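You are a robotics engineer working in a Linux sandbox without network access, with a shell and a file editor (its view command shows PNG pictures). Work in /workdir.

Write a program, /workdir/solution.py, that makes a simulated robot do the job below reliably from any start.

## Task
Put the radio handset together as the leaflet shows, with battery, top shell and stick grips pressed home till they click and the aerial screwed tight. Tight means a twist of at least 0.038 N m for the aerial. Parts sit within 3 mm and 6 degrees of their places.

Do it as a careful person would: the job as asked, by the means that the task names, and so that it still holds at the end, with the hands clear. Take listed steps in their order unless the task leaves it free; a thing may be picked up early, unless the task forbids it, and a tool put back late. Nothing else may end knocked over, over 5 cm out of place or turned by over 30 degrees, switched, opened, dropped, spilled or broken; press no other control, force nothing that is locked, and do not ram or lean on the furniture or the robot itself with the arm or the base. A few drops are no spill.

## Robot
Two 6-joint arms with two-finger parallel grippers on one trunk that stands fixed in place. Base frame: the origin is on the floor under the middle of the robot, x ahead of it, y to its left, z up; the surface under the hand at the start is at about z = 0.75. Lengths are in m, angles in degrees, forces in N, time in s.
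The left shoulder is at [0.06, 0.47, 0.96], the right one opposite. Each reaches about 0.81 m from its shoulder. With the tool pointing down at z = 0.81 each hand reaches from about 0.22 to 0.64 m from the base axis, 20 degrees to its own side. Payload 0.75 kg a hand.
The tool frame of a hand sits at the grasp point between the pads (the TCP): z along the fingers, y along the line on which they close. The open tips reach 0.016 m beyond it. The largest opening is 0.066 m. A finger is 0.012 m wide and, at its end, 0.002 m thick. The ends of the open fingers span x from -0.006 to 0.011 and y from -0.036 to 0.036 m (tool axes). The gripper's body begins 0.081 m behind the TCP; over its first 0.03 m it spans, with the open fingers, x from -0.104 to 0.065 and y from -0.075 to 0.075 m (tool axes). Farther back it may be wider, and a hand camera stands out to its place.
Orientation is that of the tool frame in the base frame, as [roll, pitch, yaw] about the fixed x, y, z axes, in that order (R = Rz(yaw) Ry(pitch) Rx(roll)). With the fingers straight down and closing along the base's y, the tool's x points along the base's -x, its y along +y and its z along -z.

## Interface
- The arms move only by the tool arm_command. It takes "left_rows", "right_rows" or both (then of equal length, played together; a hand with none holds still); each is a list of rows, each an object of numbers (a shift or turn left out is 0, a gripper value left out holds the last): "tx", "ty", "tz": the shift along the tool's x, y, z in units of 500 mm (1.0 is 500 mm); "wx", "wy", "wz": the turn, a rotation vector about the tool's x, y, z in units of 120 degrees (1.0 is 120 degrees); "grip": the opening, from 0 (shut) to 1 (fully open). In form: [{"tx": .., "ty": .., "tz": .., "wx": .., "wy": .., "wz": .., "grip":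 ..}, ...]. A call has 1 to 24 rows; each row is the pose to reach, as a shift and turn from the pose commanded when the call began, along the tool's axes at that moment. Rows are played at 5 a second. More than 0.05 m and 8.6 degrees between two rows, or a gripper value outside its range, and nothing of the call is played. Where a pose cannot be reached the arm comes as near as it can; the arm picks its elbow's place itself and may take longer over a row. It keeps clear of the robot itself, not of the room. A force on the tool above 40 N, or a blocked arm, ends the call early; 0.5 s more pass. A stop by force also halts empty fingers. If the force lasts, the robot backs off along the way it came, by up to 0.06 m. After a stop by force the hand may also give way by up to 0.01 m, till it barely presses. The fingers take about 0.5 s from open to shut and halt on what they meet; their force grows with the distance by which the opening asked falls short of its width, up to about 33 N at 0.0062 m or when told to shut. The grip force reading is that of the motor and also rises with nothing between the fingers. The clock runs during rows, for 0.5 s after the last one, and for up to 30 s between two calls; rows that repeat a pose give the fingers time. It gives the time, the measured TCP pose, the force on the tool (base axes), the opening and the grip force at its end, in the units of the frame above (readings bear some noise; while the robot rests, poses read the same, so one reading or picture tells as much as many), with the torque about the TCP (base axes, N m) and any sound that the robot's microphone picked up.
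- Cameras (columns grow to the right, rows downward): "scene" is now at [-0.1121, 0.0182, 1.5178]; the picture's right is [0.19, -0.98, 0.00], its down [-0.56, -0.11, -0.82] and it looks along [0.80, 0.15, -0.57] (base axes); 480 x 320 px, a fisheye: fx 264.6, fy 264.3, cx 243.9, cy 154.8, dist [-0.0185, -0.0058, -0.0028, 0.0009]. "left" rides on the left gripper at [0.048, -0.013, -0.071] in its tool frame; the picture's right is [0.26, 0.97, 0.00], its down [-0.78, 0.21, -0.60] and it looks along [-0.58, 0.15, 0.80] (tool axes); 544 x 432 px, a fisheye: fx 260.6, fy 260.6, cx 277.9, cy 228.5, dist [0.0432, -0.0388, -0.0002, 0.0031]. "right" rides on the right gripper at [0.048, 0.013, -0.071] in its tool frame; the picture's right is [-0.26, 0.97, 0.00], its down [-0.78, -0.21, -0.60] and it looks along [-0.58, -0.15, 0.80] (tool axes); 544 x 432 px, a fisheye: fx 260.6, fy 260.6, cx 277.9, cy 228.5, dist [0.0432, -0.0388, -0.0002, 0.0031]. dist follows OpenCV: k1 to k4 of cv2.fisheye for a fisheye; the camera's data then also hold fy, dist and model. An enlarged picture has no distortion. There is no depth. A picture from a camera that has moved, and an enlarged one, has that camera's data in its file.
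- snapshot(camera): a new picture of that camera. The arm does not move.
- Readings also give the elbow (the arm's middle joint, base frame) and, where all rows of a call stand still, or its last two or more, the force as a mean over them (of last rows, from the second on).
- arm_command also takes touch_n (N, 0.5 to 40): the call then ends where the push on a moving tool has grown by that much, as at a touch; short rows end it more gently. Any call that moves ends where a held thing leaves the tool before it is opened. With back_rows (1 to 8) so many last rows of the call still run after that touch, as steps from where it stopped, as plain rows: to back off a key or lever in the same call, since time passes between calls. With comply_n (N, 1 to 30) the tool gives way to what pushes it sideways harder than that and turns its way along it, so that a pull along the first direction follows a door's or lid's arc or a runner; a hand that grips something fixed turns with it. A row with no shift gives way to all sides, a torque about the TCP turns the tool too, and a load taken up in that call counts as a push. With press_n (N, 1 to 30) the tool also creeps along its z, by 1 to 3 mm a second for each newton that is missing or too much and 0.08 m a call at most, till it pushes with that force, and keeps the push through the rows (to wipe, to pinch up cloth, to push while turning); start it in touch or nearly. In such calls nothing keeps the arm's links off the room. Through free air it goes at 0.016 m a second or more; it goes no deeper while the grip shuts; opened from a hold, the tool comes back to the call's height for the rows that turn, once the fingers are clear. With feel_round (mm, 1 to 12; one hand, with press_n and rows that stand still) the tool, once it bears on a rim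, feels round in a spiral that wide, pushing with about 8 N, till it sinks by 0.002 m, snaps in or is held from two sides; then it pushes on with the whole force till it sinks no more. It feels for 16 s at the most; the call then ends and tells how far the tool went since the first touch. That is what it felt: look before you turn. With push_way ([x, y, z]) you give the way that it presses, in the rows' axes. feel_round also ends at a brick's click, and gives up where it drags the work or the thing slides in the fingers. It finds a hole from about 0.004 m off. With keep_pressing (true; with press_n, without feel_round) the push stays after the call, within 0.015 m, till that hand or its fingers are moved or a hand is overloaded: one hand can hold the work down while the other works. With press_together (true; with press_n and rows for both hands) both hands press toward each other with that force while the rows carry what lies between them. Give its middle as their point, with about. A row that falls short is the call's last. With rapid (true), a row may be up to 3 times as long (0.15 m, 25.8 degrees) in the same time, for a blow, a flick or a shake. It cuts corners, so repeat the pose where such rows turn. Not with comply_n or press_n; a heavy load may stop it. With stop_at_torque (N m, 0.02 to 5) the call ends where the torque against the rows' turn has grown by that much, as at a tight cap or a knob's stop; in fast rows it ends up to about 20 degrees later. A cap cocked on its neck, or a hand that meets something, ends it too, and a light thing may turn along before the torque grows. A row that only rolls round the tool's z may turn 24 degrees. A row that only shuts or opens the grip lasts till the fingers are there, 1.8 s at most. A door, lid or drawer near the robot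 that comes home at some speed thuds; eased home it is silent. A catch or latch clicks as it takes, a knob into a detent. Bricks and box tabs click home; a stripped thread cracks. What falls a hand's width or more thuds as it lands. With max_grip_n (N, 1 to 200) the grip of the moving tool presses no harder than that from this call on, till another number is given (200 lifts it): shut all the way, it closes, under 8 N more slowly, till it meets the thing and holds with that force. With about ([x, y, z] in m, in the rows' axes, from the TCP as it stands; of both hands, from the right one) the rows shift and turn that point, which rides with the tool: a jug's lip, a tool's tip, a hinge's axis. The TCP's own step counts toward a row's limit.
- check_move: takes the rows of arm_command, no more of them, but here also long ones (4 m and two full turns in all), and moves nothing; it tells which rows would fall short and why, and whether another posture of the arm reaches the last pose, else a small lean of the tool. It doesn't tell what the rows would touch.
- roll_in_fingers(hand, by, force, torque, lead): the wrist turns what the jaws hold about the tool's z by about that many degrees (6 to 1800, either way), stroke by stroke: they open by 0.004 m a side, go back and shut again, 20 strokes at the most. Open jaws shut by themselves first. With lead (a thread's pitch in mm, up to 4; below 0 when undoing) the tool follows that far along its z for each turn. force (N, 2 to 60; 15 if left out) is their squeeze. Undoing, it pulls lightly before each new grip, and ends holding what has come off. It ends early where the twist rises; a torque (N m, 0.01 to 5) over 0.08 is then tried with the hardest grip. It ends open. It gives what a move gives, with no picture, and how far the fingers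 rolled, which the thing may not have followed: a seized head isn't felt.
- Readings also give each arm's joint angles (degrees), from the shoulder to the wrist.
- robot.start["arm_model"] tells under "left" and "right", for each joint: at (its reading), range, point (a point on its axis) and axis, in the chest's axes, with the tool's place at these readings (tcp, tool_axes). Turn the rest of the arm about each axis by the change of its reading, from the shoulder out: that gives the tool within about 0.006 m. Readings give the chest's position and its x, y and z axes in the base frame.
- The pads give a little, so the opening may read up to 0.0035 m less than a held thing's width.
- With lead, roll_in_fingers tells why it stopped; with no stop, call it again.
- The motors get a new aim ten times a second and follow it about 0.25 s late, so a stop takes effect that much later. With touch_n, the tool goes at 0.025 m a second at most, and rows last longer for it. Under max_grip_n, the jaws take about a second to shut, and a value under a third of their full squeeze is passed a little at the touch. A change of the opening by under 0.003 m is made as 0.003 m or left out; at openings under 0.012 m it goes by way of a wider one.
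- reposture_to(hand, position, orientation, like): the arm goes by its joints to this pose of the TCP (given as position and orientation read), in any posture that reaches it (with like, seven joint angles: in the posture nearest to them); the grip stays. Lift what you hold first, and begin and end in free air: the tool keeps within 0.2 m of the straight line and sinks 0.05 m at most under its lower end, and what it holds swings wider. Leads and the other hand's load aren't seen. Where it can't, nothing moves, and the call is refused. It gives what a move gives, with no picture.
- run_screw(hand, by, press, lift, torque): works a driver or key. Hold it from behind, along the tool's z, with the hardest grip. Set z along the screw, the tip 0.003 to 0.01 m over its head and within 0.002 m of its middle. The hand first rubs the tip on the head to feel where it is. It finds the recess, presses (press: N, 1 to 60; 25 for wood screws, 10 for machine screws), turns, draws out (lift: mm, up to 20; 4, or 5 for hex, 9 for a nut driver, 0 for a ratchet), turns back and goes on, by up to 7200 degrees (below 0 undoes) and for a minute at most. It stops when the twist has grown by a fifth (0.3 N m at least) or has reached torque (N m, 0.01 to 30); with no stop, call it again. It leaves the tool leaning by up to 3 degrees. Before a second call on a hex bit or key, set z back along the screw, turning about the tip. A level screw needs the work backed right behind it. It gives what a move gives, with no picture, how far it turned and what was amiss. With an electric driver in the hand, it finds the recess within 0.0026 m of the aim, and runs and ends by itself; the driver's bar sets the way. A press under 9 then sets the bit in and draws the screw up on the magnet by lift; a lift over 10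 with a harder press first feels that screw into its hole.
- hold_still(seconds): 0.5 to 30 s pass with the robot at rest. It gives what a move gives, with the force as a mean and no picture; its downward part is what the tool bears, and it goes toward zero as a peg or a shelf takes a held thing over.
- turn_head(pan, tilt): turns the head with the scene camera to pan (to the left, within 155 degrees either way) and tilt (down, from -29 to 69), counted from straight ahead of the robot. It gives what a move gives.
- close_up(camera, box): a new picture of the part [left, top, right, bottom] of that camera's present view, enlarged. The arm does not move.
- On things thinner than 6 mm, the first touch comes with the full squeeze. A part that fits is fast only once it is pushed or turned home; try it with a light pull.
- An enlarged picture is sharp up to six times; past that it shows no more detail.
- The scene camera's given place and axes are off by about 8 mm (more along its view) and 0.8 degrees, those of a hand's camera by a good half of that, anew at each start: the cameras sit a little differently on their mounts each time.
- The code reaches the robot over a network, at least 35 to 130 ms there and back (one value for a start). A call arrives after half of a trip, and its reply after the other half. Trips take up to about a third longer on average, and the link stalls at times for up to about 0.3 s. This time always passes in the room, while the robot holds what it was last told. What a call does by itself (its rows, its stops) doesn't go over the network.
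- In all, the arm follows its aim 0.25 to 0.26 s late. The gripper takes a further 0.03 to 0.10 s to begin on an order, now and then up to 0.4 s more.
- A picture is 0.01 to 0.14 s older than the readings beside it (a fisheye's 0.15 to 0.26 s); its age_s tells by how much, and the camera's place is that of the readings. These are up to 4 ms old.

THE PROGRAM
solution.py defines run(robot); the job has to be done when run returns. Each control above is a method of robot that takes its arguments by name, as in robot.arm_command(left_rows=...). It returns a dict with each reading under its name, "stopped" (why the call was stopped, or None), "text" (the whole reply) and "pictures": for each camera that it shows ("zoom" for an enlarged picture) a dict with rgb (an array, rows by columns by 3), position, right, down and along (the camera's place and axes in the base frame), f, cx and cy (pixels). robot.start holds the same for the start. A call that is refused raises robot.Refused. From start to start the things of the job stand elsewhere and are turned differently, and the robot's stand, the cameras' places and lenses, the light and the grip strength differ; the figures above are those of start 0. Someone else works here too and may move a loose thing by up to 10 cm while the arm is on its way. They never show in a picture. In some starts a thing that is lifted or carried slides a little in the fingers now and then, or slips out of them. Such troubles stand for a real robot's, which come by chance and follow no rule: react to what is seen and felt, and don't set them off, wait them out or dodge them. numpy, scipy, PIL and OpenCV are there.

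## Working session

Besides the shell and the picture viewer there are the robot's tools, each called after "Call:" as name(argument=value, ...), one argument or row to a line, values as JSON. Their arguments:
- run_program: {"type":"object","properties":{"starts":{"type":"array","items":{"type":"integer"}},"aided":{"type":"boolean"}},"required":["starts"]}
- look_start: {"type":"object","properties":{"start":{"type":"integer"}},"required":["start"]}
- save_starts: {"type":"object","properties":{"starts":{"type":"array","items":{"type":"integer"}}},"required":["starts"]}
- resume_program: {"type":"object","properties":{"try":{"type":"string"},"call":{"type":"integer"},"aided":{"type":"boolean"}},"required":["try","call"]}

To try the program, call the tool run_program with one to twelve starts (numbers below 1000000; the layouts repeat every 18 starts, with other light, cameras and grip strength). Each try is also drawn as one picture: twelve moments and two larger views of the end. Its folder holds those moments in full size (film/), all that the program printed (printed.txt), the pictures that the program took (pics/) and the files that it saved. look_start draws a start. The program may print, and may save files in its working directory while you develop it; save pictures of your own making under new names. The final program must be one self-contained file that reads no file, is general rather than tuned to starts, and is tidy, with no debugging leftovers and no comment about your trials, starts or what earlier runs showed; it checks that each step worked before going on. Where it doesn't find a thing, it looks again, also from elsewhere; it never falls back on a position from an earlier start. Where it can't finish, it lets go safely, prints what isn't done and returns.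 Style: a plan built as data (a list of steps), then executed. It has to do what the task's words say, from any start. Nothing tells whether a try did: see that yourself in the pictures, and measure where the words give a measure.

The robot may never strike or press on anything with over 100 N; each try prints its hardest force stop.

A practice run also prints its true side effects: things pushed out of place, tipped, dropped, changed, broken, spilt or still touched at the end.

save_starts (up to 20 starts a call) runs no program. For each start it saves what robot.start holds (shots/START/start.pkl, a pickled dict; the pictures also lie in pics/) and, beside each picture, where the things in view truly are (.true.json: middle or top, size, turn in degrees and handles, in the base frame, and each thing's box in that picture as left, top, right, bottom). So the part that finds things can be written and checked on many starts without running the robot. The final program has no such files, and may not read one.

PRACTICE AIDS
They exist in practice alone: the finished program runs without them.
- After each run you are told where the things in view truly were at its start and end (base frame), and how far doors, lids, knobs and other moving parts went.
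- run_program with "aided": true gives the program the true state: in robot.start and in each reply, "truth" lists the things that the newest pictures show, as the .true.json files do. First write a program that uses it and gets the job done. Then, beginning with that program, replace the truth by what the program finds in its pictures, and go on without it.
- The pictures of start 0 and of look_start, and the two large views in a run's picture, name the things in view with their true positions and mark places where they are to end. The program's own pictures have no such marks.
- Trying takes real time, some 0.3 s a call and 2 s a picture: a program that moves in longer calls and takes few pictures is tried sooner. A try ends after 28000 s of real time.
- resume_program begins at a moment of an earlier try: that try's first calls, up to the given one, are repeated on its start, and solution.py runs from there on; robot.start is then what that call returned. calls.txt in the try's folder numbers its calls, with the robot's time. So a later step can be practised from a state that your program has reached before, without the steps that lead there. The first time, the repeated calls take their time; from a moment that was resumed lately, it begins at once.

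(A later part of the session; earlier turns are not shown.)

```bash
cd /workdir/dev; cat arm.py; cat dbg.py
```

```text
from shapes import *


# ---------------------------------------------------------------- arms

def about(axis, angle):
    """Turns about the y (1) or z (2) axis, for one angle or many."""
    a, b = (axis + 1) % 3, (axis + 2) % 3
    R = np.zeros(np.shape(angle) + (3, 3))
    R[..., axis, axis] = 1
    R[..., a, a] = R[..., b, b] = np.cos(angle)
    R[..., b, a] = np.sin(angle)
    R[..., a, b] = -R[..., b, a]
    return R


class Linkage:
    """Kinematics of one arm: base turn, shoulder, elbow and a three-joint wrist."""

    def __init__(self, model, chest):
        point, at = np.array(model["point"]), np.radians(model["at"])
        upper = point[3] - point[1]
        outward = about(2, at[0] * model["axis"][0][2])[:, 0]
        self.shoulder = point[1] + chest
        self.upper, self.fore = np.linalg.norm(upper), np.linalg.norm(point[5] - point[3])
        self.hand = np.linalg.norm(model["tcp"] - point[5])
        self.bend = math.atan2(upper @ outward, upper[2]) - at[1]

    def forward(self, q):
        base = about(2, q[0])
        fore = base @ about(1, q[1] + q[2])
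        R = fore @ about(2, q[3]) @ about(1, q[4]) @ about(2, q[5])
        elbow = self.shoulder + base @ about(1, q[1] + self.bend)[:, 2] * self.upper
        return pose(elbow + fore[:, 2] * self.fore + R[:, 2] * self.hand, R)

    def wrist(self, T):
        return T[..., :3, 3] - self.hand * T[..., :3, 2] - self.shoulder

    def inverse(self, T):
        """Joint angles for one pose or many."""
        x, y, z = np.moveaxis(self.wrist(T), -1, 0)
        cosine = (x * x + y * y + z * z - self.upper ** 2 - self.fore ** 2) / (2 * self.upper * self.fore)
        base, elbow = np.arctan2(y, x), np.arccos(np.clip(cosine, -1, 1))
        lift = np.arctan2(np.hypot(x, y), z) - np.arctan2(self.fore * np.sin(elbow), self.upper + self.fore * np.cos(elbow))
        M = about(1, -lift - elbow) @ about(2, -base) @ T[..., :3, :3]
        return np.stack([base, lift - self.bend, elbow + self.bend, np.arctan2(M[..., 1, 2], M[..., 0, 2]),
                         np.arccos(np.clip(M[..., 2, 2], -1, 1)), np.arctan2(M[..., 2, 1], -M[..., 2, 0])], -1)


def lens_pixels(lens, T, points):
    """Where points fall in the full fisheye picture of a camera at pose T."""
    local = carry(inv(T), np.atleast_2d(points))
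    radius = np.maximum(np.hypot(local[:, 0], local[:, 1]), 1e-9)
    angle = np.arctan2(radius, local[:, 2])
    bent = angle * (1 + sum(k * angle ** (2 * n + 2) for n, k in enumerate(lens["dist"])))
    return local[:, :2] * (bent / radius)[:, None] * (lens["f"], lens["fy"]) + (lens["cx"], lens["cy"])


def eased(rows):
    """Shares of a way, one for each row, slower at both ends."""
    speeds = [0.5] + [1.0] * int(rows - 0.001) + [0.5, 0.2] if rows > 0.5 else [1.0, 0.5] if rows > 0.1 else [1.0]
    return np.cumsum(speeds) / sum(speeds)


class Failure(Exception):
    """A move did not work and has to be begun anew."""


class Rig:
    """The robot and its latest readings."""

    def __init__(self, robot):
        self.robot, self.readings, self.clicks = robot, dict(robot.start), 0
        self.arms = [Arm(self, "left"), Arm(self, "right")]

    def call(self, name, **arguments):
        try:
            reply = getattr(self.robot, name)(**arguments)
        except self.robot.Refused as refusal:
            raise Failure(f"the robot refused a call ({refusal})")
        self.readings.update(reply)
        self.clicks += sum(reply["text"].count(sound) for sound in ("snap", "click"))
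        return reply

    def enlarge(self, camera, T, points, margin):
        """An enlarged picture round the points, from a camera believed to be at pose T."""
        lens = self.robot.start["pictures"][camera]
        size = np.array(lens["rgb"].shape[1::-1])
        pixels = np.clip(lens_pixels(lens, T, points), 0, size)
        half = np.maximum(np.ptp(pixels, axis=0) / 2 + margin, 35)
        middle = np.clip((pixels.min(0) + pixels.max(0)) / 2, 35, size - 35)
        box = np.r_[np.maximum(middle - half, 0), np.minimum(middle + half, size)]
        return self.call("close_up", camera=camera, box=[int(v) for v in box])["pictures"]["zoom"]


FRICTION = np.radians([0.3, 0.75, 0.48, 0.2, 0.13, 0.27])
STIFFNESS = np.array([70, 265, 227, 40, 37, 25])
SAG = np.array([0, -0.015, -0.008, 0, 0, 0])


class Arm:
    """One arm, moved by its joint angles, with friction and the errors of its readings allowed for."""

    def __init__(self, rig, side):
        start = rig.robot.start
        self.rig, self.side = rig, side
        self.linkage = Linkage(start["arm_model"][side], np.array(start["chest position"]))
        self.aim, self.opening, self.anchored = self.read(), OPENING, False
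        self.mount = inv(self.aim) @ camera_pose(start["pictures"][side])
        self.errors, self.sightings, self.wood, self.barred = np.zeros((3, 6)), [], None, []
        self.bias, self.friction = np.zeros(6), FRICTION.copy()
        self.doubt = np.diag(np.r_[np.full(6, 0.01), 0.3 * FRICTION]) ** 2

    def reading(self, name):
        return self.rig.readings[f"{self.side}_{name}"]

    def read(self):
        return pose(self.reading("position"), rpy(*self.reading("orientation")))

    @property
    def q(self):
        return self.linkage.inverse(self.read())

    @property
    def tool(self):
        return self.tool_at(self.q)

    @property
    def camera(self):
        return self.tool @ self.mount @ step(self.errors[2])

    def tool_at(self, q):
        return step(self.errors[0]) @ self.linkage.forward(q + self.errors[1])

    def joints_for(self, T):
        return self.linkage.inverse(inv(step(self.errors[0])) @ T) - self.errors[1]

    def calibrate(self, seen, fixture):
        """Fit the errors of the arm's foot, joints and camera to all sightings of the fixture."""
        self.sightings.append((self.q, inv(self.camera) @ seen))
        expected = np.r_[[0.012] * 3, [0.015] * 3, [0.03] * 6, [0.0003] * 3, [0.003] * 3]

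        def misses(scaled):
            foot, joints, camera = (scaled * expected).reshape(3, 6)
            before, after = step(foot), self.mount @ step(camera)
            gaps = [gap(fixture, before @ self.linkage.forward(q + joints) @ after @ view) for q, view in self.sightings]
            return np.r_[np.ravel(np.array(gaps) / ([0.0005] * 3 + [0.005] * 3)), scaled]

        self.errors = (least_squares(misses, self.errors.ravel() / expected, loss="soft_l1", f_scale=2).x * expected).reshape(3, 6)

    def look(self, points, margin=12):
        """An enlarged picture round the points from the hand's camera."""
        return Shot(self.rig.enlarge(self.side, self.camera, points, margin), self.camera, self.wood)

    def send(self, commands, **options):
        """Play joint commands as rows. Returns whether all of them were played."""
        poses, last = [], self.aim
        for q in commands:
            goal = self.linkage.forward(q)
            change = gap(last, goal)
            n = int(max(np.linalg.norm(change[:3]) / 0.049, np.linalg.norm(change[3:]) / math.radians(8.5))) + 1
            poses += [last @ step(change * (k + 1) / n) for k in range(n)]
            last = goal
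        return all(self.play(poses[first:first + 24], **options) for first in range(0, len(poses), 24))

    def play(self, poses, **options):
        rows = [dict(zip(("tx", "ty", "tz", "wx", "wy", "wz"), (gap(self.aim, T) * ([2] * 3 + [1.5 / np.pi] * 3)).round(7).tolist()),
                     grip=self.opening / OPENING) for T in poses]
        reply = self.rig.call("arm_command", **{self.side + "_rows": rows}, **options)
        if reply["stopped"] or "out of reach" in reply["text"]:
            self.aim, self.anchored = self.read(), False
            self.doubt[:6, :6] += np.diag(FRICTION ** 2)
            return False
        self.aim = poses[-1]
        return True

    def anchor(self):
        """Name the commanded pose outright, in free air. At the start and after a stop it is known only roughly."""
        if not self.anchored:
            with contextlib.suppress(Failure):
                orientation = Rotation.from_matrix(self.aim[:3, :3]).as_euler("xyz", degrees=True)
                self.anchored = not self.rig.call("reposture_to", hand=self.side, position=self.aim[:3, 3].tolist(), orientation=orientation.tolist(),
                                                  like=list(self.reading("joint angles")))["stopped"]
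                self.bias = SAG.copy()

    def grip(self, opening, **options):
        self.opening = min(opening, OPENING)
        self.play([self.aim] * 2, **options)
        return self.reading("width")

    def follow(self, path, free=True):
        """Go through the joint angles of path. Each joint is led by its friction and ends unloaded."""
        start = at = self.q
        way, commands = np.zeros(6), []
        for q in path:
            way, at = np.where(np.abs(q - at) > 0.0002, np.sign(q - at), way), q
            commands.append(q + self.bias + way * self.friction)
        done = self.send(commands + commands[-1:] * 2 + [at + self.bias])
        if done and free:
            self.learn(at, way, np.linalg.norm(at - start))
        return done

    def learn(self, goal, way, travel):
        """Update the joints' bias and friction from where they came to rest. A joint that slipped unbidden has too much bias that way."""
        read, q = self.read(), self.q
        spread = self.linkage.inverse(np.array([read @ step(d) for d in np.diag([0.0003] * 3 + [0.002] * 3)])) - q
        noise = spread.T @ spread + np.diag(np.where(way, 0.0005, 1.0) ** 2)
        self.doubt[:6, :6] += np.eye(6) * ((0.004 * travel) ** 2 + 0.0001 ** 2)
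        H = np.c_[np.eye(6), np.diag(way)]
        gain = self.doubt @ H.T @ np.linalg.inv(H @ self.doubt @ H.T + noise)
        short = np.clip(goal - q, -0.015, 0.015)
        change = gain @ short + np.r_[0.7 * (way == 0) * (short - np.clip(short, -0.0025, 0.0025)), np.zeros(6)]
        self.bias, self.friction = self.bias + change[:6], np.clip(self.friction + change[6:], 0.4 * FRICTION, 2 * FRICTION)
        self.doubt -= gain @ H @ self.doubt

    def line(self, T, pace=1.0, start=None):
        """Joint angles that take the tool along a straight line to T, one for each row."""
        first, last = self.q if start is None else start, self.joints_for(T)
        A = self.tool_at(first)
        swing = turn_of(inv(A) @ T @ pose(R=about(2, first[5] - last[5])))
        rows = max(np.linalg.norm(T[:3, 3] - A[:3, 3]) / 0.04, (np.linalg.norm(swing) + abs(last[5] - first[5])) / 0.14) / pace
        shares = eased(rows)
        path = self.joints_for(np.array([pose(A[:3, 3] + s * (T[:3, 3] - A[:3, 3]), A[:3, :3] @ turn(s * swing)) for s in shares]))
        path[:, 5] = first[5] + shares * (last[5] - first[5])
        return list(path)

    def jacobian(self, q, point):
        """How a point of the tool frame shifts, and the tool turns, for each joint."""
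        T = self.tool_at(q)
        others = [self.tool_at(q + d) for d in np.eye(6) * 1e-5]
        return np.array([np.r_[carry(U, point) - carry(T, point), turn_of(U @ inv(T))] for U in others]).T / 1e-5

    def finely(self, T, point):
        """Joint angles that bring a point of the tool frame to its place at pose T, leaving the coarsest joints at rest."""
        q, joints, weights = self.q, [1, 3, 4, 5], np.array([1, 1, 1, 0.01, 0.01, 0.04])
        for _ in range(3):
            at = self.tool_at(q)
            miss = np.r_[carry(T, point) - carry(at, point), turn_of(T @ inv(at))]
            q[joints] += np.linalg.lstsq(self.jacobian(q, point)[:, joints] * weights[:, None], miss * weights, rcond=None)[0]
        return q

    def miss(self, T, point):
        return carry(T, point) - carry(self.tool, point)

    def nudge(self, T, point, free=True):
        q = self.q
        goal = self.finely(T, point)
        return self.follow([q + s * (goal - q) for s in eased(np.linalg.norm(self.miss(T, point)) / 0.008)], free)

    def steer(self, T, point, tolerance):
        """Aim with the wrist alone, until the shoulder alone could lower the point to its place at pose T."""
        for _ in range(5):
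            q, goal = self.q, self.finely(T, point)
            goal[1] = q[1]
            aside = self.jacobian(q, point) @ (goal - q)
            if np.linalg.norm(aside[:2]) + 0.02 * abs(aside[5]) < tolerance:
                break
            self.follow([goal])

    def lower(self, point, depth, free=False):
        """Lower a point of the tool frame with the shoulder alone. Returns how far it fell short."""
        q, height = self.q, carry(self.tool, point)[2]
        way = np.eye(6)[1] * -depth / self.jacobian(q, point)[2, 1]
        self.follow([q + share * way for share in eased(abs(depth) / 0.003)], free)
        return carry(self.tool, point)[2] - height + depth

    def spin(self, angle, stride=23):
        """Turn the last joint alone to this angle, by at most stride degrees in a row. Returns whether it got there."""
        way = math.radians(angle) - self.linkage.inverse(self.aim)[5]
        rows = int(abs(math.degrees(way)) / stride) + 1
        poses = [self.aim @ pose(R=about(2, way * (k + 1) / rows)) for k in range(rows)]
        return all(self.play(poses[first:first + 24]) for first in range(0, rows, 24))

    def relax(self):
        self.send([self.q + self.bias] * 2)

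    def push(self, q, point, forces):
        """Bear straight down through a point of the tool frame, with one of the forces in each row."""
        lead = -self.jacobian(q, point)[2] / STIFFNESS
        return self.send([q + self.bias + lead * force for force in forces])
import pickle,time,sys,traceback
np.set_printoptions(precision=1,suppress=True,linewidth=200)
FITS=[]; OUT=open('log.txt','w'); RIG=[None]
def say(*a): print('%6.1f'%(RIG[0].readings['time'] if RIG[0] else 0),*a,file=OUT,flush=True)
def g6(A,B): return gap(A,B)*([1e3]*3+[57.3]*3)
def pack(s): return {k:(list(v) if isinstance(v,list) else v) for k,v in vars(s).items()}
_locate=locate
def locate(shape,T,shots,screens=(),*a,**k):
    r=_locate(shape,T,shots,screens,*a,**k); who=sys._getframe(1).f_code.co_name
    if who=='identify': return r
    s=shots[0]; FITS.append(dict(who=who,shape=pack(shape),guess=T,fit=r[0],share=r[1],screens=[(pack(a),b,c) for a,b,c in screens],rgb=cv2.imencode('.png',s.rgb)[1],f=s.f,cx=s.centre[0],cy=s.centre[1],T=s.T.copy(),time=RIG[0].readings['time']))
    if who not in('regard','find_handset','<listcomp>','identify'): say('  fit',len(FITS)-1,who,'%.2f'%r[1],g6(T,r[0]))
    return r
_call=Rig.call
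def call(self,name,**k):
    RIG[0]=self; r=_call(self,name,**k)
    extra=[l for l in r['text'].split('\n') if any(w in l.lower() for w in('sound','click','thud','crack','stop','short','heard','roll')) and 'stops so far' not in l]
    if extra: say('  TEXT',name,' / '.join(extra)[:500])
    return r
Rig.call=call
def wrap(cls,name,f):
    old=getattr(cls,name)
    def new(self,*a,**k):
        r=old(self,*a,**k); f(self,r,*a,**k); return r
    setattr(cls,name,new)
def before(cls,name,f):
    old=getattr(cls,name)
    def new(self,*a,**k):
        f(self,*a,**k); return old(self,*a,**k)
    setattr(cls,name,new)
def truth(*names):
    if 'truth' not in RIG[0].readings: return
    T=RIG[0].call('snapshot',camera='scene')['truth']; T=T['things'] if isinstance(T,dict) else T
    say('  TRUTH',[(o['name'][:6],o['centre'],o.get('yaw'),o.get('tilt')) for o in T if any(n[-6:] in o['name'] for n in names)])
A3=lambda r:'%.1f %.1f %.1f'%(r[0]*1e3,r[1]*1e3,r[2])
wrap(Arm,'nudge',lambda s,r,T,p,*a:say('    n' if not a else '    d',s.miss(T,p)*1e3))
wrap(Arm,'push',lambda s,r,q,p,f:say('    push',f[-1],r,(carry(s.tool,p)-carry(s.tool_at(q),p))*1e3,'F',np.array(s.reading('wrist_force'))))
wrap(Arm,'grip',lambda s,r,o,**k:o or say('  grip %.1f -> %.1f  %.1f N'%(o*1e3,r*1e3,s.reading('grip_force'))))
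wrap(Hand,'watch',lambda s,r,st,*a:say('  watch',len(FITS)-2,'%.2f %.2f'%(FITS[-2]['share'],FITS[-1]['share']),FITS[-1]['who'][:4],g6(s.handset@st.place,s.arm.tool@s.held),'in hand',s.held[:3,3]*1e3))
wrap(Hand,'check',lambda s,r,*a:say('  CHECK',A3(r),'handset %.2f'%FITS[-2]['share']))
wrap(Bench,'find',lambda s,r,p,*a:say(' find',p.name,r and ((inv(s.fixture)@p.pose)[:3,3]*1e3,Rotation.from_matrix(p.pose[:3,:3]).as_euler('xyz',degrees=True))))
lean=lambda T:'%.0f'%np.degrees(np.arccos(np.clip(-T[2,2],-1,1)))
before(Hand,'pick',lambda s,p,m:say(' MOVE',s.arm.side,m.last,'%.1f'%m.cost,'lean',lean(m.pick),lean(m.place)))
for n in('set_down','put_aside','drop_low','press_home','scan','inspect','straddle','calibrate'): before(Hand,n,lambda s,*a,n=n:say(' >>',n,s.arm.side))
wrap(Hand,'straddle',lambda s,r,*a:(say('  lean',lean(s.arm.tool),np.degrees(s.arm.q)),truth('aerial'))); wrap(Hand,'stroke',lambda s,r,*a:truth('aerial','lower shell'))
wrap(Hand,'find_bead',lambda s,r,*a:say('  bead',(inv(s.handset)@np.r_[r,1])[:3]*1e3,'off',(r-carry(s.arm.tool,ON_AXIS))*1e3))
for n in('lay','click','screw','review'): before(Job,n,lambda s,p,st,n=n:say('=====',n,st.part,'cpu %.0f'%time.process_time()))
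wrap(Arm,'spin',lambda s,r,an,*a:a and (say('    spun to %.0f w %.1f'%(np.degrees(s.q[5]),s.reading('width')*1e3),np.array(s.reading('wrist_force'))),truth('aerial','lower shell')))
wrap(Bench,'seat',lambda s,r,p,*a:truth(p.name,'lower shell'))
_init=Failure.__init__
def _f(self,*a): _init(self,*a); say('  FAILURE',*a,'@',sys._getframe(1).f_code.co_name,sys._getframe(2).f_code.co_name,sys._getframe(3).f_code.co_name)
Failure.__init__=_f
_follow=Arm.follow
def follow(s,path,free=True):
    q=s.q; r=_follow(s,path,free)
    say('      J',s.side[0],'plan',(path[-1]-q)*1e3,'err',(s.q-path[-1])*1e3,'b',s.bias*1e3,'f',s.friction*1e3,int(free)); return r
Arm.follow=follow
wrap(Arm,'lower',lambda s,r,p,dd,*a:say('    lower %.1f short %.1f'%(dd*1e3,r*1e3)))
_run=run
def run(robot):
    try: _run(robot)
    except Exception: say(traceback.format_exc()[-1200:]); print('CRASH')
    finally: pickle.dump(dict(fits=FITS),open('log.pkl','wb'))
```

```bash
cd /workdir; grep -v '      J' runs/040_start511/log.txt | head -70 | cut -c1-220; echo; grep -v '      J' runs/040_start512/log.txt | grep -n -E 'MOVE|grip|fit|FAIL|find|====' | head -90 | cut -c1-220
```

```text
  11.9   fit 0 find_fixture 0.85 [-2.9 -2.8  3.5  0.4  0.7 -0.2]
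  11.9   fit 1 find_fixture 0.69 [-0.9 -1.5 -0.4 -0.3 -0.1 -0.2]
  11.9 ===== click battery cpu 6
  11.9  find battery (array([-97.1, 111.3,   0.9]), array([   0. ,    0. , -149.1]))
  11.9  find circuit board (array([ 35.7, 170.4,   7. ]), array([ 0. , -0. , -0.4]))
  11.9  find lamp button (array([ -94.4, -171.3,   -0. ]), array([-0.,  0.,  0.]))
  11.9  find top shell (array([  33.6, -271.6,   -1.3]), array([ 8.4, -3. , 21.6]))
  11.9  find first stick grip (array([ 84.4, -41.9,   0.3]), array([ 0.,  0., -0.]))
  11.9  find second stick grip (array([ -99.1, -293. ,  -13.9]), array([0., 0., 0.]))
  11.9  find aerial (array([ -39.7, -222.2,    0.1]), array([ 0., -0., -0.]))
  11.9  >> calibrate left
  56.8   fit 2 find_fingers 0.51 [ 3.1 -1.3  6.3 -0.1 -0.2 -1.4]
  56.8   fit 3 calibrate 0.69 [-16.4   9.   18.6  -0.8   3.2   1.1]
  64.0   fit 4 calibrate 0.65 [-2.3 -6.  -0.9 -0.3 -0.1  0.2]
  73.4   fit 5 calibrate 0.67 [ 6.   2.3  0.  -0.4  0.3  0.1]
  80.3   fit 6 calibrate 0.67 [ 0.2  1.5  0.4 -0.2  0.   0.1]
  80.3  MOVE left True 0.1 lean 0 0
  86.6   fit 7 sight 0.87 [-0.4 -1.3 -1.3  0.3  0.9  0.6]
  91.6   fit 8 sight 0.80 [ 0.5 -0.1 -0.3  0.4 -0.2 -0.2]
  95.3   grip 0.0 -> 0.0  25.3 N
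  96.5   FAILURE the fingers did not close on the battery @ pick new bring
 104.8 ===== review battery cpu 51
 104.8 ===== click battery cpu 51
 104.8  find battery (array([-97.1, 111.3,   0.9]), array([   0. ,    0. , -149.1]))
 104.8  MOVE left True 0.1 lean 0 0
 122.0   fit 9 sight 0.86 [-0.  -0.4 -1.5  0.5  0.8  0.5]
 126.9   fit 10 sight 0.82 [ 1.  -0.9 -0.3  0.1 -0.5  0. ]
 130.6   grip 0.0 -> 0.0  25.2 N
 131.7   FAILURE the fingers did not close on the battery @ pick new bring
 140.0 ===== review battery cpu 66
 140.0 ===== click battery cpu 66
 140.0  find battery (array([-97.1, 111.3,   0.9]), array([   0. ,    0. , -149.1]))
 140.0  MOVE left True 0.1 lean 0 0
 157.1   fit 11 sight 0.87 [-0.5 -1.1 -1.7  0.4  0.9  0.5]
 162.2   fit 12 sight 0.80 [ 0.6 -0.6  0.   0.1 -0.4  0. ]
 166.3     n [-1.   0.5 -1.3]
 167.9     n [ 0.5 -0.5  0.8]
 169.1   grip 0.0 -> 0.0  25.9 N
 170.3   FAILURE the fingers did not close on the battery @ pick new bring
 178.7 ===== review battery cpu 81
 178.7 ===== click battery cpu 81
 178.7  find battery (array([-97.1, 111.2,   1. ]), array([   0. ,    0. , -149.1]))
 178.7  MOVE left True 0.1 lean 0 0
 194.7   fit 13 sight 0.87 [-1.1 -1.1 -1.4  0.3  1.   0.5]
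 199.7   fit 14 sight 0.79 [ 1.5 -0.5 -0.2  0.3 -0.5  0. ]
 203.9     n [-0.3  0.4 -1.5]
 205.5     n [ 0.2  0.2 -1. ]
 206.7   grip 0.0 -> 0.0  24.5 N
 207.8   FAILURE the fingers did not close on the battery @ pick new bring
 216.1 ===== review battery cpu 95
 216.1 ===== click battery cpu 95
 216.1  find battery (array([-97.1, 111.3,   0.9]), array([   0. ,    0. , -149.1]))
 216.1  MOVE left True 0.1 lean 0 0
 231.5   fit 15 sight 0.87 [ 0.  -1.9 -1.7  0.1  0.7  0.5]
 235.9   fit 16 sight 0.79 [ 0.   0.7 -0.   0.6  0.1 -0. ]
 239.9     n [ 0.7 -0.5 -0.4]
 241.1   grip 0.0 -> 0.0  25.6 N
 242.3   FAILURE the fingers did not close on the battery @ pick new bring
 250.6 ===== review battery cpu 108
 250.6 ===== click battery cpu 108
 250.6  find battery (array([-97.1, 111.3,   1. ]), array([   0. ,    0. , -149.1]))
 250.6  MOVE left True 0.1 lean 0 0
 265.0   fit 17 sight 0.87 [-0.2 -1.5 -1.6  0.2  0.8  0.6]
 269.2   fit 18 sight 0.81 [ 1.5  1.2 -0.   0.5 -1.1 -0.1]
 273.3     n [-0.6  0.3  0.2]
 274.5   grip 0.0 -> 0.0  25.5 N
 275.7   FAILURE the fingers did not close on the battery @ pick new bring
 283.9 ===== review battery cpu 120
 283.9 ===== click battery cpu 120
 283.9  find battery (array([-97.1, 111.3,   0.9]), array([   0. ,    0. , -149.1]))

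1:  11.6   fit 0 find_fixture 0.78 [-1.8  0.7  4.   0.2  0.3 -0. ]
2:  11.6   fit 1 find_fixture 0.64 [-0.1 -0.4 -0.8 -0.5  0.1 -0.2]
3:  11.6 ===== click battery cpu 6
4:  11.6  find battery (array([-99.8, -30.4,   0.4]), array([  0. ,   0. , 165.6]))
5:  11.6  find circuit board (array([ 35.6, 170.2,   6.8]), array([ 0. , -0. , -0.2]))
6:  11.6  find lamp button (array([81. , 92.7, -0. ]), array([-0., -0.,  0.]))
7:  11.6  find top shell (array([  64.7, -189.3,    0.2]), array([  0. ,   0. , 158.9]))
8:  11.6  find first stick grip (array([-115.1,   52.5,    0.2]), array([-0., -0.,  0.]))
9:  11.6  find second stick grip (array([ -77.1, -290.4,  -13.8]), array([0., 0., 0.]))
10:  11.6  find aerial (array([ -40. , -222.8,    0.2]), array([-0., -0.,  0.]))
12:  64.1   fit 2 find_fingers 0.96 [-4.  -0.5  4.5  0.   0.  -0.2]
13:  64.1   fit 3 calibrate 0.70 [-1.9 -7.7 -0.6 -1.3  0.2 -1. ]
14:  70.8   fit 4 calibrate 0.71 [ 0.4  0.8  0.1 -0.5 -0.9  0. ]
15:  80.4   fit 5 calibrate 0.70 [ 0.1  0.4 -0.2  0.4  0.4 -0.1]
16:  87.6   fit 6 calibrate 0.64 [-0.3 -0.1  0.  -0.3 -0.1 -0.1]
17:  87.6  MOVE right True 0.2 lean 5 5
18:  93.6   fit 7 sight 0.80 [-1.  -0.7 -0.6  0.4  0.9 -0.1]
19:  98.8   fit 8 sight 0.72 [-0.4  0.5  0.   0.3  0.6 -0.2]
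21: 104.3   grip 0.0 -> 25.2  32.7 N
22: 114.3   watch 9 0.70 0.79 find [ 0.2  0.6 22.2 -1.1 -1.5  0.7] in hand [ 3.5  0.4 22.5]
23: 117.5   watch 11 0.69 0.73 find [-0.2  0.2 11.5 -0.5 -0.2 -0.3] in hand [ 3.5  0.4 22.2]
24: 120.3   watch 13 0.68 0.70 find [ 0.6  0.8  7.6  0.3 -0.4  0.2] in hand [ 3.5  0.5 22.5]
27: 131.9   watch 15 0.69 0.58 find [ 0.6 -0.3  4.1 -0.6  0.7 -0.3] in hand [ 3.6  0.4 22.3]
33: 139.0   watch 17 0.70 0.56 find [ 0.2  0.7  0.1  0.  -0.2 -0.1] in hand [ 3.6  0.3 22.1]
34: 143.7   fit 20 check 0.83 [ 0.3  0.8  0.1  0.1 -0.7 -0.2]
36: 143.7 ===== lay circuit board cpu 64
38: 159.8   fit 21 find_fingers 0.44 [ 1.  -2.3 -1.6  0.  -0.5 -0.3]
39: 159.8   fit 22 calibrate 0.72 [-13.8  -4.3  17.7  -3.4   2.1   2.8]
40: 167.5   fit 23 calibrate 0.74 [-3.2 -5.9  0.1  0.3 -0.7  0.3]
41: 176.9   fit 24 calibrate 0.70 [ 6.5  1.9  0.3 -0.   1.1 -0.1]
42: 184.2   fit 25 calibrate 0.70 [-0.9  2.2 -0.4 -0.4  0.1 -0.2]
43: 184.2  MOVE left True 0.7 lean 10 10
44: 194.3   fit 26 sight 0.89 [-5.4 -2.3  1.5  1.7  0.1  0. ]
45: 196.8   fit 27 sight 0.84 [ 0.1 -1.   0.1  0.  -0.  -0.1]
47: 202.4   grip 0.0 -> 3.0  32.8 N
48: 203.6   FAILURE the fingers did not close on the circuit board @ pick new bring
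49: 214.2 ===== review circuit board cpu 75
50: 214.2 ===== lay circuit board cpu 75
51: 214.2  find circuit board (array([ 34.3, 170.3,   7. ]), array([ 0., -0.,  2.]))
52: 214.2  MOVE left True 0.6 lean 10 10
53: 233.7   fit 28 sight 0.88 [-5.1 -2.   1.5  1.6 -0.1  0. ]
54: 236.1   fit 29 sight 0.84 [-0.  -1.7 -0.1 -0.   0.1 -0.1]
55: 240.0   grip 0.0 -> 3.0  33.0 N
56: 241.2   FAILURE the fingers did not close on the circuit board @ pick new bring
57: 251.9 ===== review circuit board cpu 86
58: 251.9 ===== lay circuit board cpu 86
59: 251.9  find circuit board (array([ 32.9, 170.3,   7. ]), array([ 0. , -0. ,  4.5]))
60: 251.9  MOVE left True 0.6 lean 10 10
61: 269.1   fit 30 sight 0.89 [-5.2 -2.2  1.4  1.7 -0.1  0. ]
62: 271.6   fit 31 sight 0.84 [-0.2 -1.   0.2  0.   0.1 -0.1]
64: 277.0   grip 0.0 -> 3.0  33.6 N
65: 278.2   FAILURE the fingers did not close on the circuit board @ pick new bring
66: 288.9 ===== review circuit board cpu 96
67: 288.9 ===== lay circuit board cpu 96
68: 288.9  find circuit board (array([ 31.1, 170.2,   7.1]), array([ 0. , -0. ,  7.3]))
69: 288.9  MOVE left True 0.6 lean 10 10
70: 306.9   fit 32 sight 0.87 [-4.6 -2.1  1.3  1.7 -0.2  0.1]
71: 309.4   fit 33 sight 0.84 [-0.7 -0.5  0.2  0.1  0.1 -0.1]
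73: 314.9   grip 0.0 -> 3.0  32.9 N
74: 316.1   FAILURE the fingers did not close on the circuit board @ pick new bring
75: 326.8 ===== review circuit board cpu 106
76: 326.8 ===== lay circuit board cpu 106
77: 326.8  find circuit board (array([ 28.8, 170.5,   6.7]), array([ 0. , -0. , 10.4]))
78: 326.8  MOVE left True 0.6 lean 10 10
79: 346.6   fit 34 sight 0.88 [-5.7 -1.8  1.5  1.7 -0.1 -0.1]
80: 349.2   fit 35 sight 0.83 [ 0.1 -0.6  0.1  0.  -0.1 -0. ]
81: 353.2   grip 0.0 -> 3.0  33.5 N
82: 354.4   FAILURE the fingers did not close on the circuit board @ pick new bring
83: 365.5 ===== review circuit board cpu 118
84: 365.5 ===== lay circuit board cpu 118
85: 365.5  find circuit board (array([ 26.6, 170.3,   6.9]), array([ 0. , -0. , 13.2]))
86: 365.5  MOVE left True 0.6 lean 10 10
87: 385.2   fit 36 sight 0.87 [-4.9 -1.8  1.4  1.7 -0.4  0.1]
88: 387.8   fit 37 sight 0.84 [-0.5 -0.   0.2  0.1  0.1 -0.1]
90: 393.4   grip 0.0 -> 3.0  32.8 N
91: 394.6   FAILURE the fingers did not close on the circuit board @ pick new bring
92: 405.6 ===== review circuit board cpu 130
93: 405.6 ===== lay circuit board cpu 130
94: 405.6  find circuit board (array([ 24.7, 169.8,   7. ]), array([ 0. , -0. , 16.1]))
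95: 405.6  MOVE left True 0.7 lean 10 10
96: 425.1   fit 38 sight 0.88 [-5.2 -0.7  1.3  1.8 -0.3  0. ]
97: 427.6   fit 39 sight 0.84 [ 0.  -1.   0.  -0.1  0.  -0. ]
99: 433.2   grip 0.0 -> 3.0  33.0 N
100: 434.4   FAILURE the fingers did not close on the circuit board @ pick new bring
101: 445.6 ===== review circuit board cpu 141
102: 445.6 ===== lay circuit board cpu 141
103: 445.6  find circuit board (array([ 23.2, 169.7,   6.7]), array([-0. , -0. , 18.9]))
104: 445.6  MOVE left True 0.8 lean 10 10
105: 465.5   fit 40 sight 0.88 [-5.1 -0.4  1.6  1.7 -0.3  0.1]
106: 468.1   fit 41 sight 0.82 [-0.3 -1.4  0.4  0.1 -0.  -0.1]
```

```bash
cd /workdir/dev; cat plan.py
```

```text
from arm import *


# ---------------------------------------------------------------- what goes where

def hold_at(point, heading, lean, spot):
    """The tool's pose in a part's axes, with a spot of the fingers at the point (mm). They close along the heading and lean about that line."""
    return pose(np.array(point) * MM, rpy(lean, 0, heading) @ rpy(yaw=-90) @ DOWN) @ pose(-spot)


@dataclass(eq=False)
class Part:
    """A loose part and how to handle it. Lengths are in mm, in the part's own axes."""
    name: str
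    shape: Shape
    tint: tuple             # its red, green and blue as shares of those of the board's wood
    blanks: list            # boxes within which it has another colour
    pinches: dict           # for each width between the fingers: where they hold it, and by how many degrees they close off its x
    leans: range            # how far the hand may lean about the closing axis, in degrees
    rests: list             # roll and pitch in which it can lie, the upright first
    is_round: bool = False
    leeway: int = 0         # from how many steps of lean it tips into its rest by itself
    pose: np.ndarray = field(default=None, repr=False)

    def __post_init__(self):
        self.corners = np.concatenate(self.shape.corners)
        self.middle = (self.corners.min(0) + self.corners.max(0)) / 2
        self.cloud = np.r_[self.corners, self.shape.edges(np.ones(3))[0][::3]]
        body = self.corners[self.corners[:, 2] < 0.025]
        self.centre, self.area = (body.min(0) + body.max(0)) / 2, np.prod(np.sort(np.ptp(body, axis=0))[1:])
        self.overhangs, self.slender = np.ptp(body, axis=0).max() > 0.06, self.middle[2] > 0.04
        self.attitudes = [[rpy(*rest, yaw) for yaw in range(0, 360, 360 if self.is_round and rest[0] % 180 == 0 else 15)] for rest in self.rests]
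        self.spins = np.array([pose(R=rpy(yaw=a)) for a in range(0, 360, 15 if self.is_round else 360)])
        self.holds = {width * MM: np.array([hold_at(point, heading, lean, PAD) for point, heading in pinches for lean in self.leans])
                      for width, pinches in self.pinches.items()}
        self.hold_costs = np.repeat([0.15 * (k // 2) for k in range(sum(map(len, self.pinches.values())))], len(self.leans))
        self.pinch = np.array(next(iter(self.pinches.values()))[0][0]) * MM

    def resting(self, R, spot):
        """The pose in which the part lies, turned by R, with its middle over the spot."""
        return pose(spot - np.r_[(R @ self.middle)[:2], (self.corners @ R[2]).min()], R)

    def squared(self, T):
        """For a round part, the same pose with its x axis level."""
        if not self.is_round:
            return T
        axis = T[:3, 2]
        x = unit(np.cross(UP, axis) if abs(axis[2]) < 0.98 else np.cross((0, 1, 0), axis))
        return pose(T[:3, 3], np.c_[x, np.cross(axis, x), axis])

    def apart(self, A, B):
        return np.linalg.norm(carry(A, self.centre) - carry(B, self.centre))

    def reversed(self, T):
        """The pose end for end."""
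        return T @ pose(self.centre, rpy(yaw=180)) @ pose(-self.centre)

    def coloured(self, T, shot, pixels):
        """At which of the pixels the part at pose T would show its colour."""
        eye = carry(inv(T), shot.T[:3, 3])
        rays = shot.ray(pixels) @ T[:3, :3] * 2
        shares = self.shape.first_hits(eye, eye + rays)
        points = (eye + np.minimum(shares, 1)[:, None] * rays) / MM
        return np.all([shares < 1] + [((points < low) | (points > high)).any(1) for low, high in self.blanks], axis=0)


def both_ways(heading, *points):
    return [(point, heading + half) for point in points for half in (0, 180)]


def stick_grip(name):
    shape = round_shape([(4.65, 0), (4.65, 8.9), (7.5, 8.9), (7.5, 16.45), (6, 18)])
    return Part(name, shape, (1.2, 1.28, 0.55), [], {15: [((0, 0, 13), 0)]}, range(-180, 180, 5), [(0, 0), (90, 0), (180, 0)], True, 2)


def loose_parts():
    button = round_shape([(7.5, 0.2), (7.5, 1.7), (5.75, 1.8), (5.75, 6.8), (5.75, 16.8), (4.5, 18)])
    button.ring(2.7, 0.2)
    aerial = round_shape([(5.9, 0), (5.9, 21.6), (2.9, 25.9), (2, 25.9), (2, 111), (3.3, 111), (3.3, 115.5), (0.9, 117)], (0, 3, 5, 6))
    holes = [((-r, y - r, 13), (r, y + r, 15)) for y, r in ((2, 8.8), (-21, 5.6), (-44, 8.8))]
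    parts = [
        Part("battery", battery_shape(), (0.4, 1.0, 0.92), [((-15, 11.85, 12), (15, 25, 18))],
             {26: both_ways(0, (0, -1, 9), (0, -7, 9), (0, 5, 9)), 48: both_ways(90, (-6, 0, 8.5), (6, 0, 8.5))},
             range(-180, 180, 5), [(0, 0), (180, 0), (0, 90), (0, -90), (90, 0), (-90, 0)]),
        Part("circuit board", circuit_board_shape(), (0.24, 0.71, 0.62), [((-20, -40, 1.7), (20, 40, 30))],
             {19: [((-1.9, 23.5, 8), 180), ((-1.9, -23.5, 8), 0)]}, range(-35, 36, 5), [(0, 0)]),
        Part("lamp button", button, (1.3, 0.85, 0.44), [], {11.5: [((0, 0, 11), 0)]}, range(-180, 180, 5), [(0, 0), (96.5, 0), (180, 0)], True, 3),
        Part("top shell", top_shell_shape(), (1.0, 0.36, 0.44), holes + [((-15, 17.2, 13), (15, 73.2, 15))],
             {54: both_ways(0, *[(0, y, 7.5) for y in (-5, -20, 10, -35, 25, 40)])}, range(-35, 36, 5), [(0, 0)]),
        stick_grip("first stick grip"),
        stick_grip("second stick grip"),
        Part("aerial", aerial, (0.23, 0.25, 0.3), [((-9, -9, 25), (9, 9, 120))],
             {4: [((0, 2.9, 34), 0)]}, range(-110, 111, 5), [(0, 0), (91.3, 0)], True),
    ]
    return {part.name: part for part in parts}


# ---------------------------------------------------------------- room to move

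BODY = body_points()


class Relief:
    """The height of everything on the table, grown sideways by several margins."""
    CELL, CORNER, MARGINS = 0.002, np.array([0.0, -0.8]), (0, 2, 7, 13)

    def __init__(self, things, fixture):
        self.heights = np.full((450, 800), TABLE, np.float32)
        self.heights[:60, 220:580] = 1.15
        for shape, T in things:
            for corners, planes in zip(shape.corners, shape.solids):
                self.stamp(carry(T, corners), planes @ inv(T))
        self.grown = [cv2.dilate(self.heights, cv2.getStructuringElement(cv2.MORPH_ELLIPSE, (2 * m + 1,) * 2)) for m in self.MARGINS]
        self.far_edge = fixture[0, 3] + BOARD[:, 0].max() * MM

    def stamp(self, corners, planes):
        mask = np.zeros(self.heights.shape, np.uint8)
        cells = ((corners[:, :2] - self.CORNER) / self.CELL).astype(np.int32)
        cv2.fillConvexPoly(mask, cv2.convexHull(np.ascontiguousarray(cells[:, ::-1])), 1)
        i, j = np.nonzero(mask)
        roof = planes[planes[:, 2] > 0.2]
        top = -(((np.c_[i, j] + 0.5) * self.CELL + self.CORNER) @ roof[:, :2].T + roof[:, 3]) / roof[:, 2]
        self.heights[i, j] = np.maximum(self.heights[i, j], top.min(1, initial=corners[:, 2].max()))

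    def within_bounds(self, spot):
        return 0.1 < spot[0] < self.far_edge + 0.13 and abs(spot[1]) < 0.6

    def room(self, poses, points, margin):
        """How high the lowest of the points lies over what is under it, for each pose."""
        x, y, z = np.moveaxis(poses[..., :3, :3] @ points.T + poses[..., :3, 3:], -2, 0)
        i, j = (np.clip(((v - c) / self.CELL).astype(int), 0, n - 1) for v, c, n in zip((x, y), self.CORNER, self.heights.shape))
        return (z - self.grown[margin][i, j]).min(-1)

    def intrusion(self, poses):
        """How far the hand's body dips among whatever stands behind the board."""
        x, _, z = np.moveaxis(poses[..., :3, :3] @ BODY.T + poses[..., :3, 3:], -2, 0)
        return np.maximum(np.minimum(x - self.far_edge - 0.03, TABLE + 0.1 - z).max(-1), 0)


def within_reach(arm, T):
    """The pose, drawn in level toward the shoulder if the arm cannot stretch so far."""
    wrist, most = arm.linkage.wrist(inv(step(arm.errors[0])) @ T), 0.98 * (arm.linkage.upper + arm.linkage.fore)
    excess = np.linalg.norm(wrist[:2]) - math.sqrt(most ** 2 - wrist[2] ** 2)
    return shifted(T, -max(excess, 0) * unit(wrist * (1, 1, 0)))


def column(arm, T, height, back):
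    """Poses that lead from T up to the height, drawn back as asked or as the arm's reach demands, but straight up at first."""
    top = within_reach(arm, shifted(T, (-back, 0, max(height - T[2, 3], 0))))
    if np.linalg.norm((top - T)[:2, 3]) < 0.002:
        return [top]
    return [within_reach(arm, raised(T, 0.025)), within_reach(arm, shifted(T, (-back, 0, max(height - T[2, 3], 0.04))))]


def route(arm, goal, relief, points, lowest):
    """Joint angles for a way up, across and down to the goal, as low as leaves the points of the tool frame room."""
    start, ways = arm.tool, []
    for back in (0, 0.05, 0.1):
        for height in np.arange(max(min(start[2, 3], goal[2, 3]), lowest), 1.07, 0.02):
            up, legs = column(arm, start, height, back), [[arm.q]]
            for T in up + column(arm, goal, height, back)[::-1] + [goal]:
                legs.append(arm.line(T, start=legs[-1][-1]))
            path, across = sum(legs[1:], []), legs[len(up)][-1:] + legs[len(up) + 1]
            wide, tight = (np.array([arm.tool_at(q) for q in part]) for part in (across, path))
            ways.append((min(relief.room(wide, points, 3).min() - 0.015, relief.room(tight, points, 1).min()), path))
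            if ways[-1][0] > 0:
                return path
    return max(ways, key=lambda way: way[0])[1]


def beyond(value, limit, scale):
    return (np.maximum(value - limit, 0) / scale) ** 2


def strain(arm, tools):
    """How awkward the poses are for the arm's joints, more so near those that it failed to get to; infinite where they are out of reach."""
    q = np.degrees(arm.joints_for(tools))
    elbow, roll, pitch, spin = q[..., 2] - math.degrees(arm.linkage.bend), np.abs(q[..., 3]), q[..., 4], np.abs(q[..., 5])
    cost = beyond(-elbow, -45, 15) + beyond(elbow, 125, 10) + beyond(pitch, 105, 10) + beyond(-pitch, -40, 12) + beyond(spin, 140, 25)
    cost = cost + sum(3 * np.exp(-((q - np.degrees(barred)) ** 2).sum(-1) / 25 ** 2) for barred in arm.barred)
    return np.where((elbow > 16) & (elbow < 150) & (pitch > 15) & (pitch < 120) & (roll < 110) & (spin < 168), cost, np.inf)


def approach_height(part, T):
    """How far over its grasp the hand is when it looks at the part."""
    return max(0.04, carry(T, part.corners)[:, 2].max() - carry(T, part.pinch)[2] + 0.02)


def grasps(arm, part, holds, T, relief, lift, opening, guided=False):
    """For each of the holds of the part at pose T, what its best tool pose costs, and that pose."""
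    tools = (part.squared(T) @ part.spins)[:, None] @ holds
    lean = np.degrees(np.arccos(np.clip(-tools[..., 2, 2], -1, 1)))
    cost = np.where((lean < 66) & (np.abs(tools[..., 2, 1]) < 0.45), (lean / 30) ** 2 + 10 * (np.abs(tools[..., 2, 1]) - np.abs(tools[..., 2, 1]).min()), np.inf)
    able = np.isfinite(cost)
    cost[able] += strain(arm, tools[able]) + 0.3 * strain(arm, pose(lift * UP) @ tools[able])
    able = np.isfinite(cost)
    if able.any():
        fingers = finger_points(opening)
        tools[able, 2, 3] += (not guided) * np.clip(0.0005 - relief.room(tools[able], fingers, 0), 0, 0.0025)
        tight, near = (relief.room(tools[able], fingers, margin) for margin in (0, 1))
        body, wide = (relief.room(tools[able], BODY, margin) for margin in (2, 3))
        crowding = (not guided) * np.minimum(beyond(-near, -0.002, 0.002), 1.5) + np.minimum(beyond(-wide, -0.012, 0.008), 1.5)
        cost[able] += np.where((tight > 0) & (body > 0.003), crowding + relief.intrusion(tools[able]) / 0.01, np.inf)
    cost += 0.03 * np.abs(arm.joints_for(tools)[..., 5])
    best = cost.argmin(0), np.arange(len(holds))
    return cost[best], tools[best]


def pick_opening(width):
    return min(width + 0.016, OPENING)


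def release_opening(width):
    return min(width + 0.008, OPENING)


def rest_poses(part, fixture, relief):
    """Poses in which the part could be set down on free spots of the board. An upright part stays upright."""
    spots = [carry(fixture, (x, y, 0)) for x in (-0.12, -0.09, -0.065, 0.07, 0.1) for y in np.arange(-0.2, 0.21, 0.05)]
    poses = []
    for rest in part.rests[:1] if part.pose[2, 2] > 0.9 else part.rests:
        for yaw in range(0, 360, 360 if part.is_round and rest[0] % 180 == 0 else 30):
            poses += [part.resting(rpy(*rest, yaw), spot) for spot in spots]
    poses = np.array(poses)
    local = (inv(fixture) @ poses)[:, :2] @ np.c_[part.corners, np.ones(len(part.corners))].T / MM
    on_board = ((local > BOARD.min(0)[:, None] + 4) & (local < BOARD.max(0)[:, None] - 4)).all((1, 2))
    return poses[on_board & (relief.room(poses, part.cloud, 2) > -0.001)]


@dataclass
class Move:
    """One carry: the arm takes the part with the tool at pick, and leaves the part at goal with the tool at place."""
    arm: Arm
    width: float
    pick: np.ndarray
    place: np.ndarray
    goal: np.ndarray
    last: bool
    cost: float


RELAY_COST = 4.0


def next_move(arms, part, seat, entry, fixture, relief):
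    """The first carry of the cheapest way to the seat, which may lead over one or two rests on the board."""
    def table(T, lift, opening=pick_opening, guided=False):
        found = [grasps(arm, part, holds, T, relief, lift, opening(width), guided) for arm in arms for width, holds in part.holds.items()]
        return np.concatenate([cost for cost, _ in found]) + np.tile(part.hold_costs / 2, len(arms)), np.concatenate([tools for _, tools in found])

    def move(way, goal, places, last):
        k = int(way.argmin())
        return Move(*takers[k], picks[k], places[k], goal, last, way[k]) if np.isfinite(way[k]) else None

    takers = [(arm, width) for arm in arms for width, holds in part.holds.items() for _ in holds]
    start, picks = table(part.pose, approach_height(part, part.pose))
    end, places = table(seat, entry + 0.025, release_opening, True)
    direct = start + 1.5 * end
    rests = rest_poses(part, fixture, relief) if direct.min() > RELAY_COST and np.isfinite(start).any() else []
    if not len(rests):
        return move(direct, seat, places, True)
    tables = [table(T, approach_height(part, T)) for T in rests]
    take = np.array([cost for cost, _ in tables]) + 0.5 * (rests[:, 2:3, 2] < 0.9)
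    tilts, index = np.arange(-part.leeway, part.leeway + 1), np.arange(len(start)).reshape(-1, len(part.leans))
    others = np.array([np.roll(index, tilt, 1).ravel() for tilt in tilts])
    tilted = take[:, others] + 0.05 * tilts[:, None] ** 2
    put = tilted.min(1)
    to_go = (take + 1.5 * end).min(1) + RELAY_COST
    to_go = np.minimum(to_go, (take + (put + to_go[:, None]).min(0)).min(1) + RELAY_COST)
    ways = start + put + to_go[:, None]
    k = ways.min(1).argmin()
    if direct.min() <= ways[k].min():
        return move(direct, seat, places, True)
    return move(ways[k], rests[k], tables[k][1][others[tilted[k].argmin(0), index.ravel()]], False)
```

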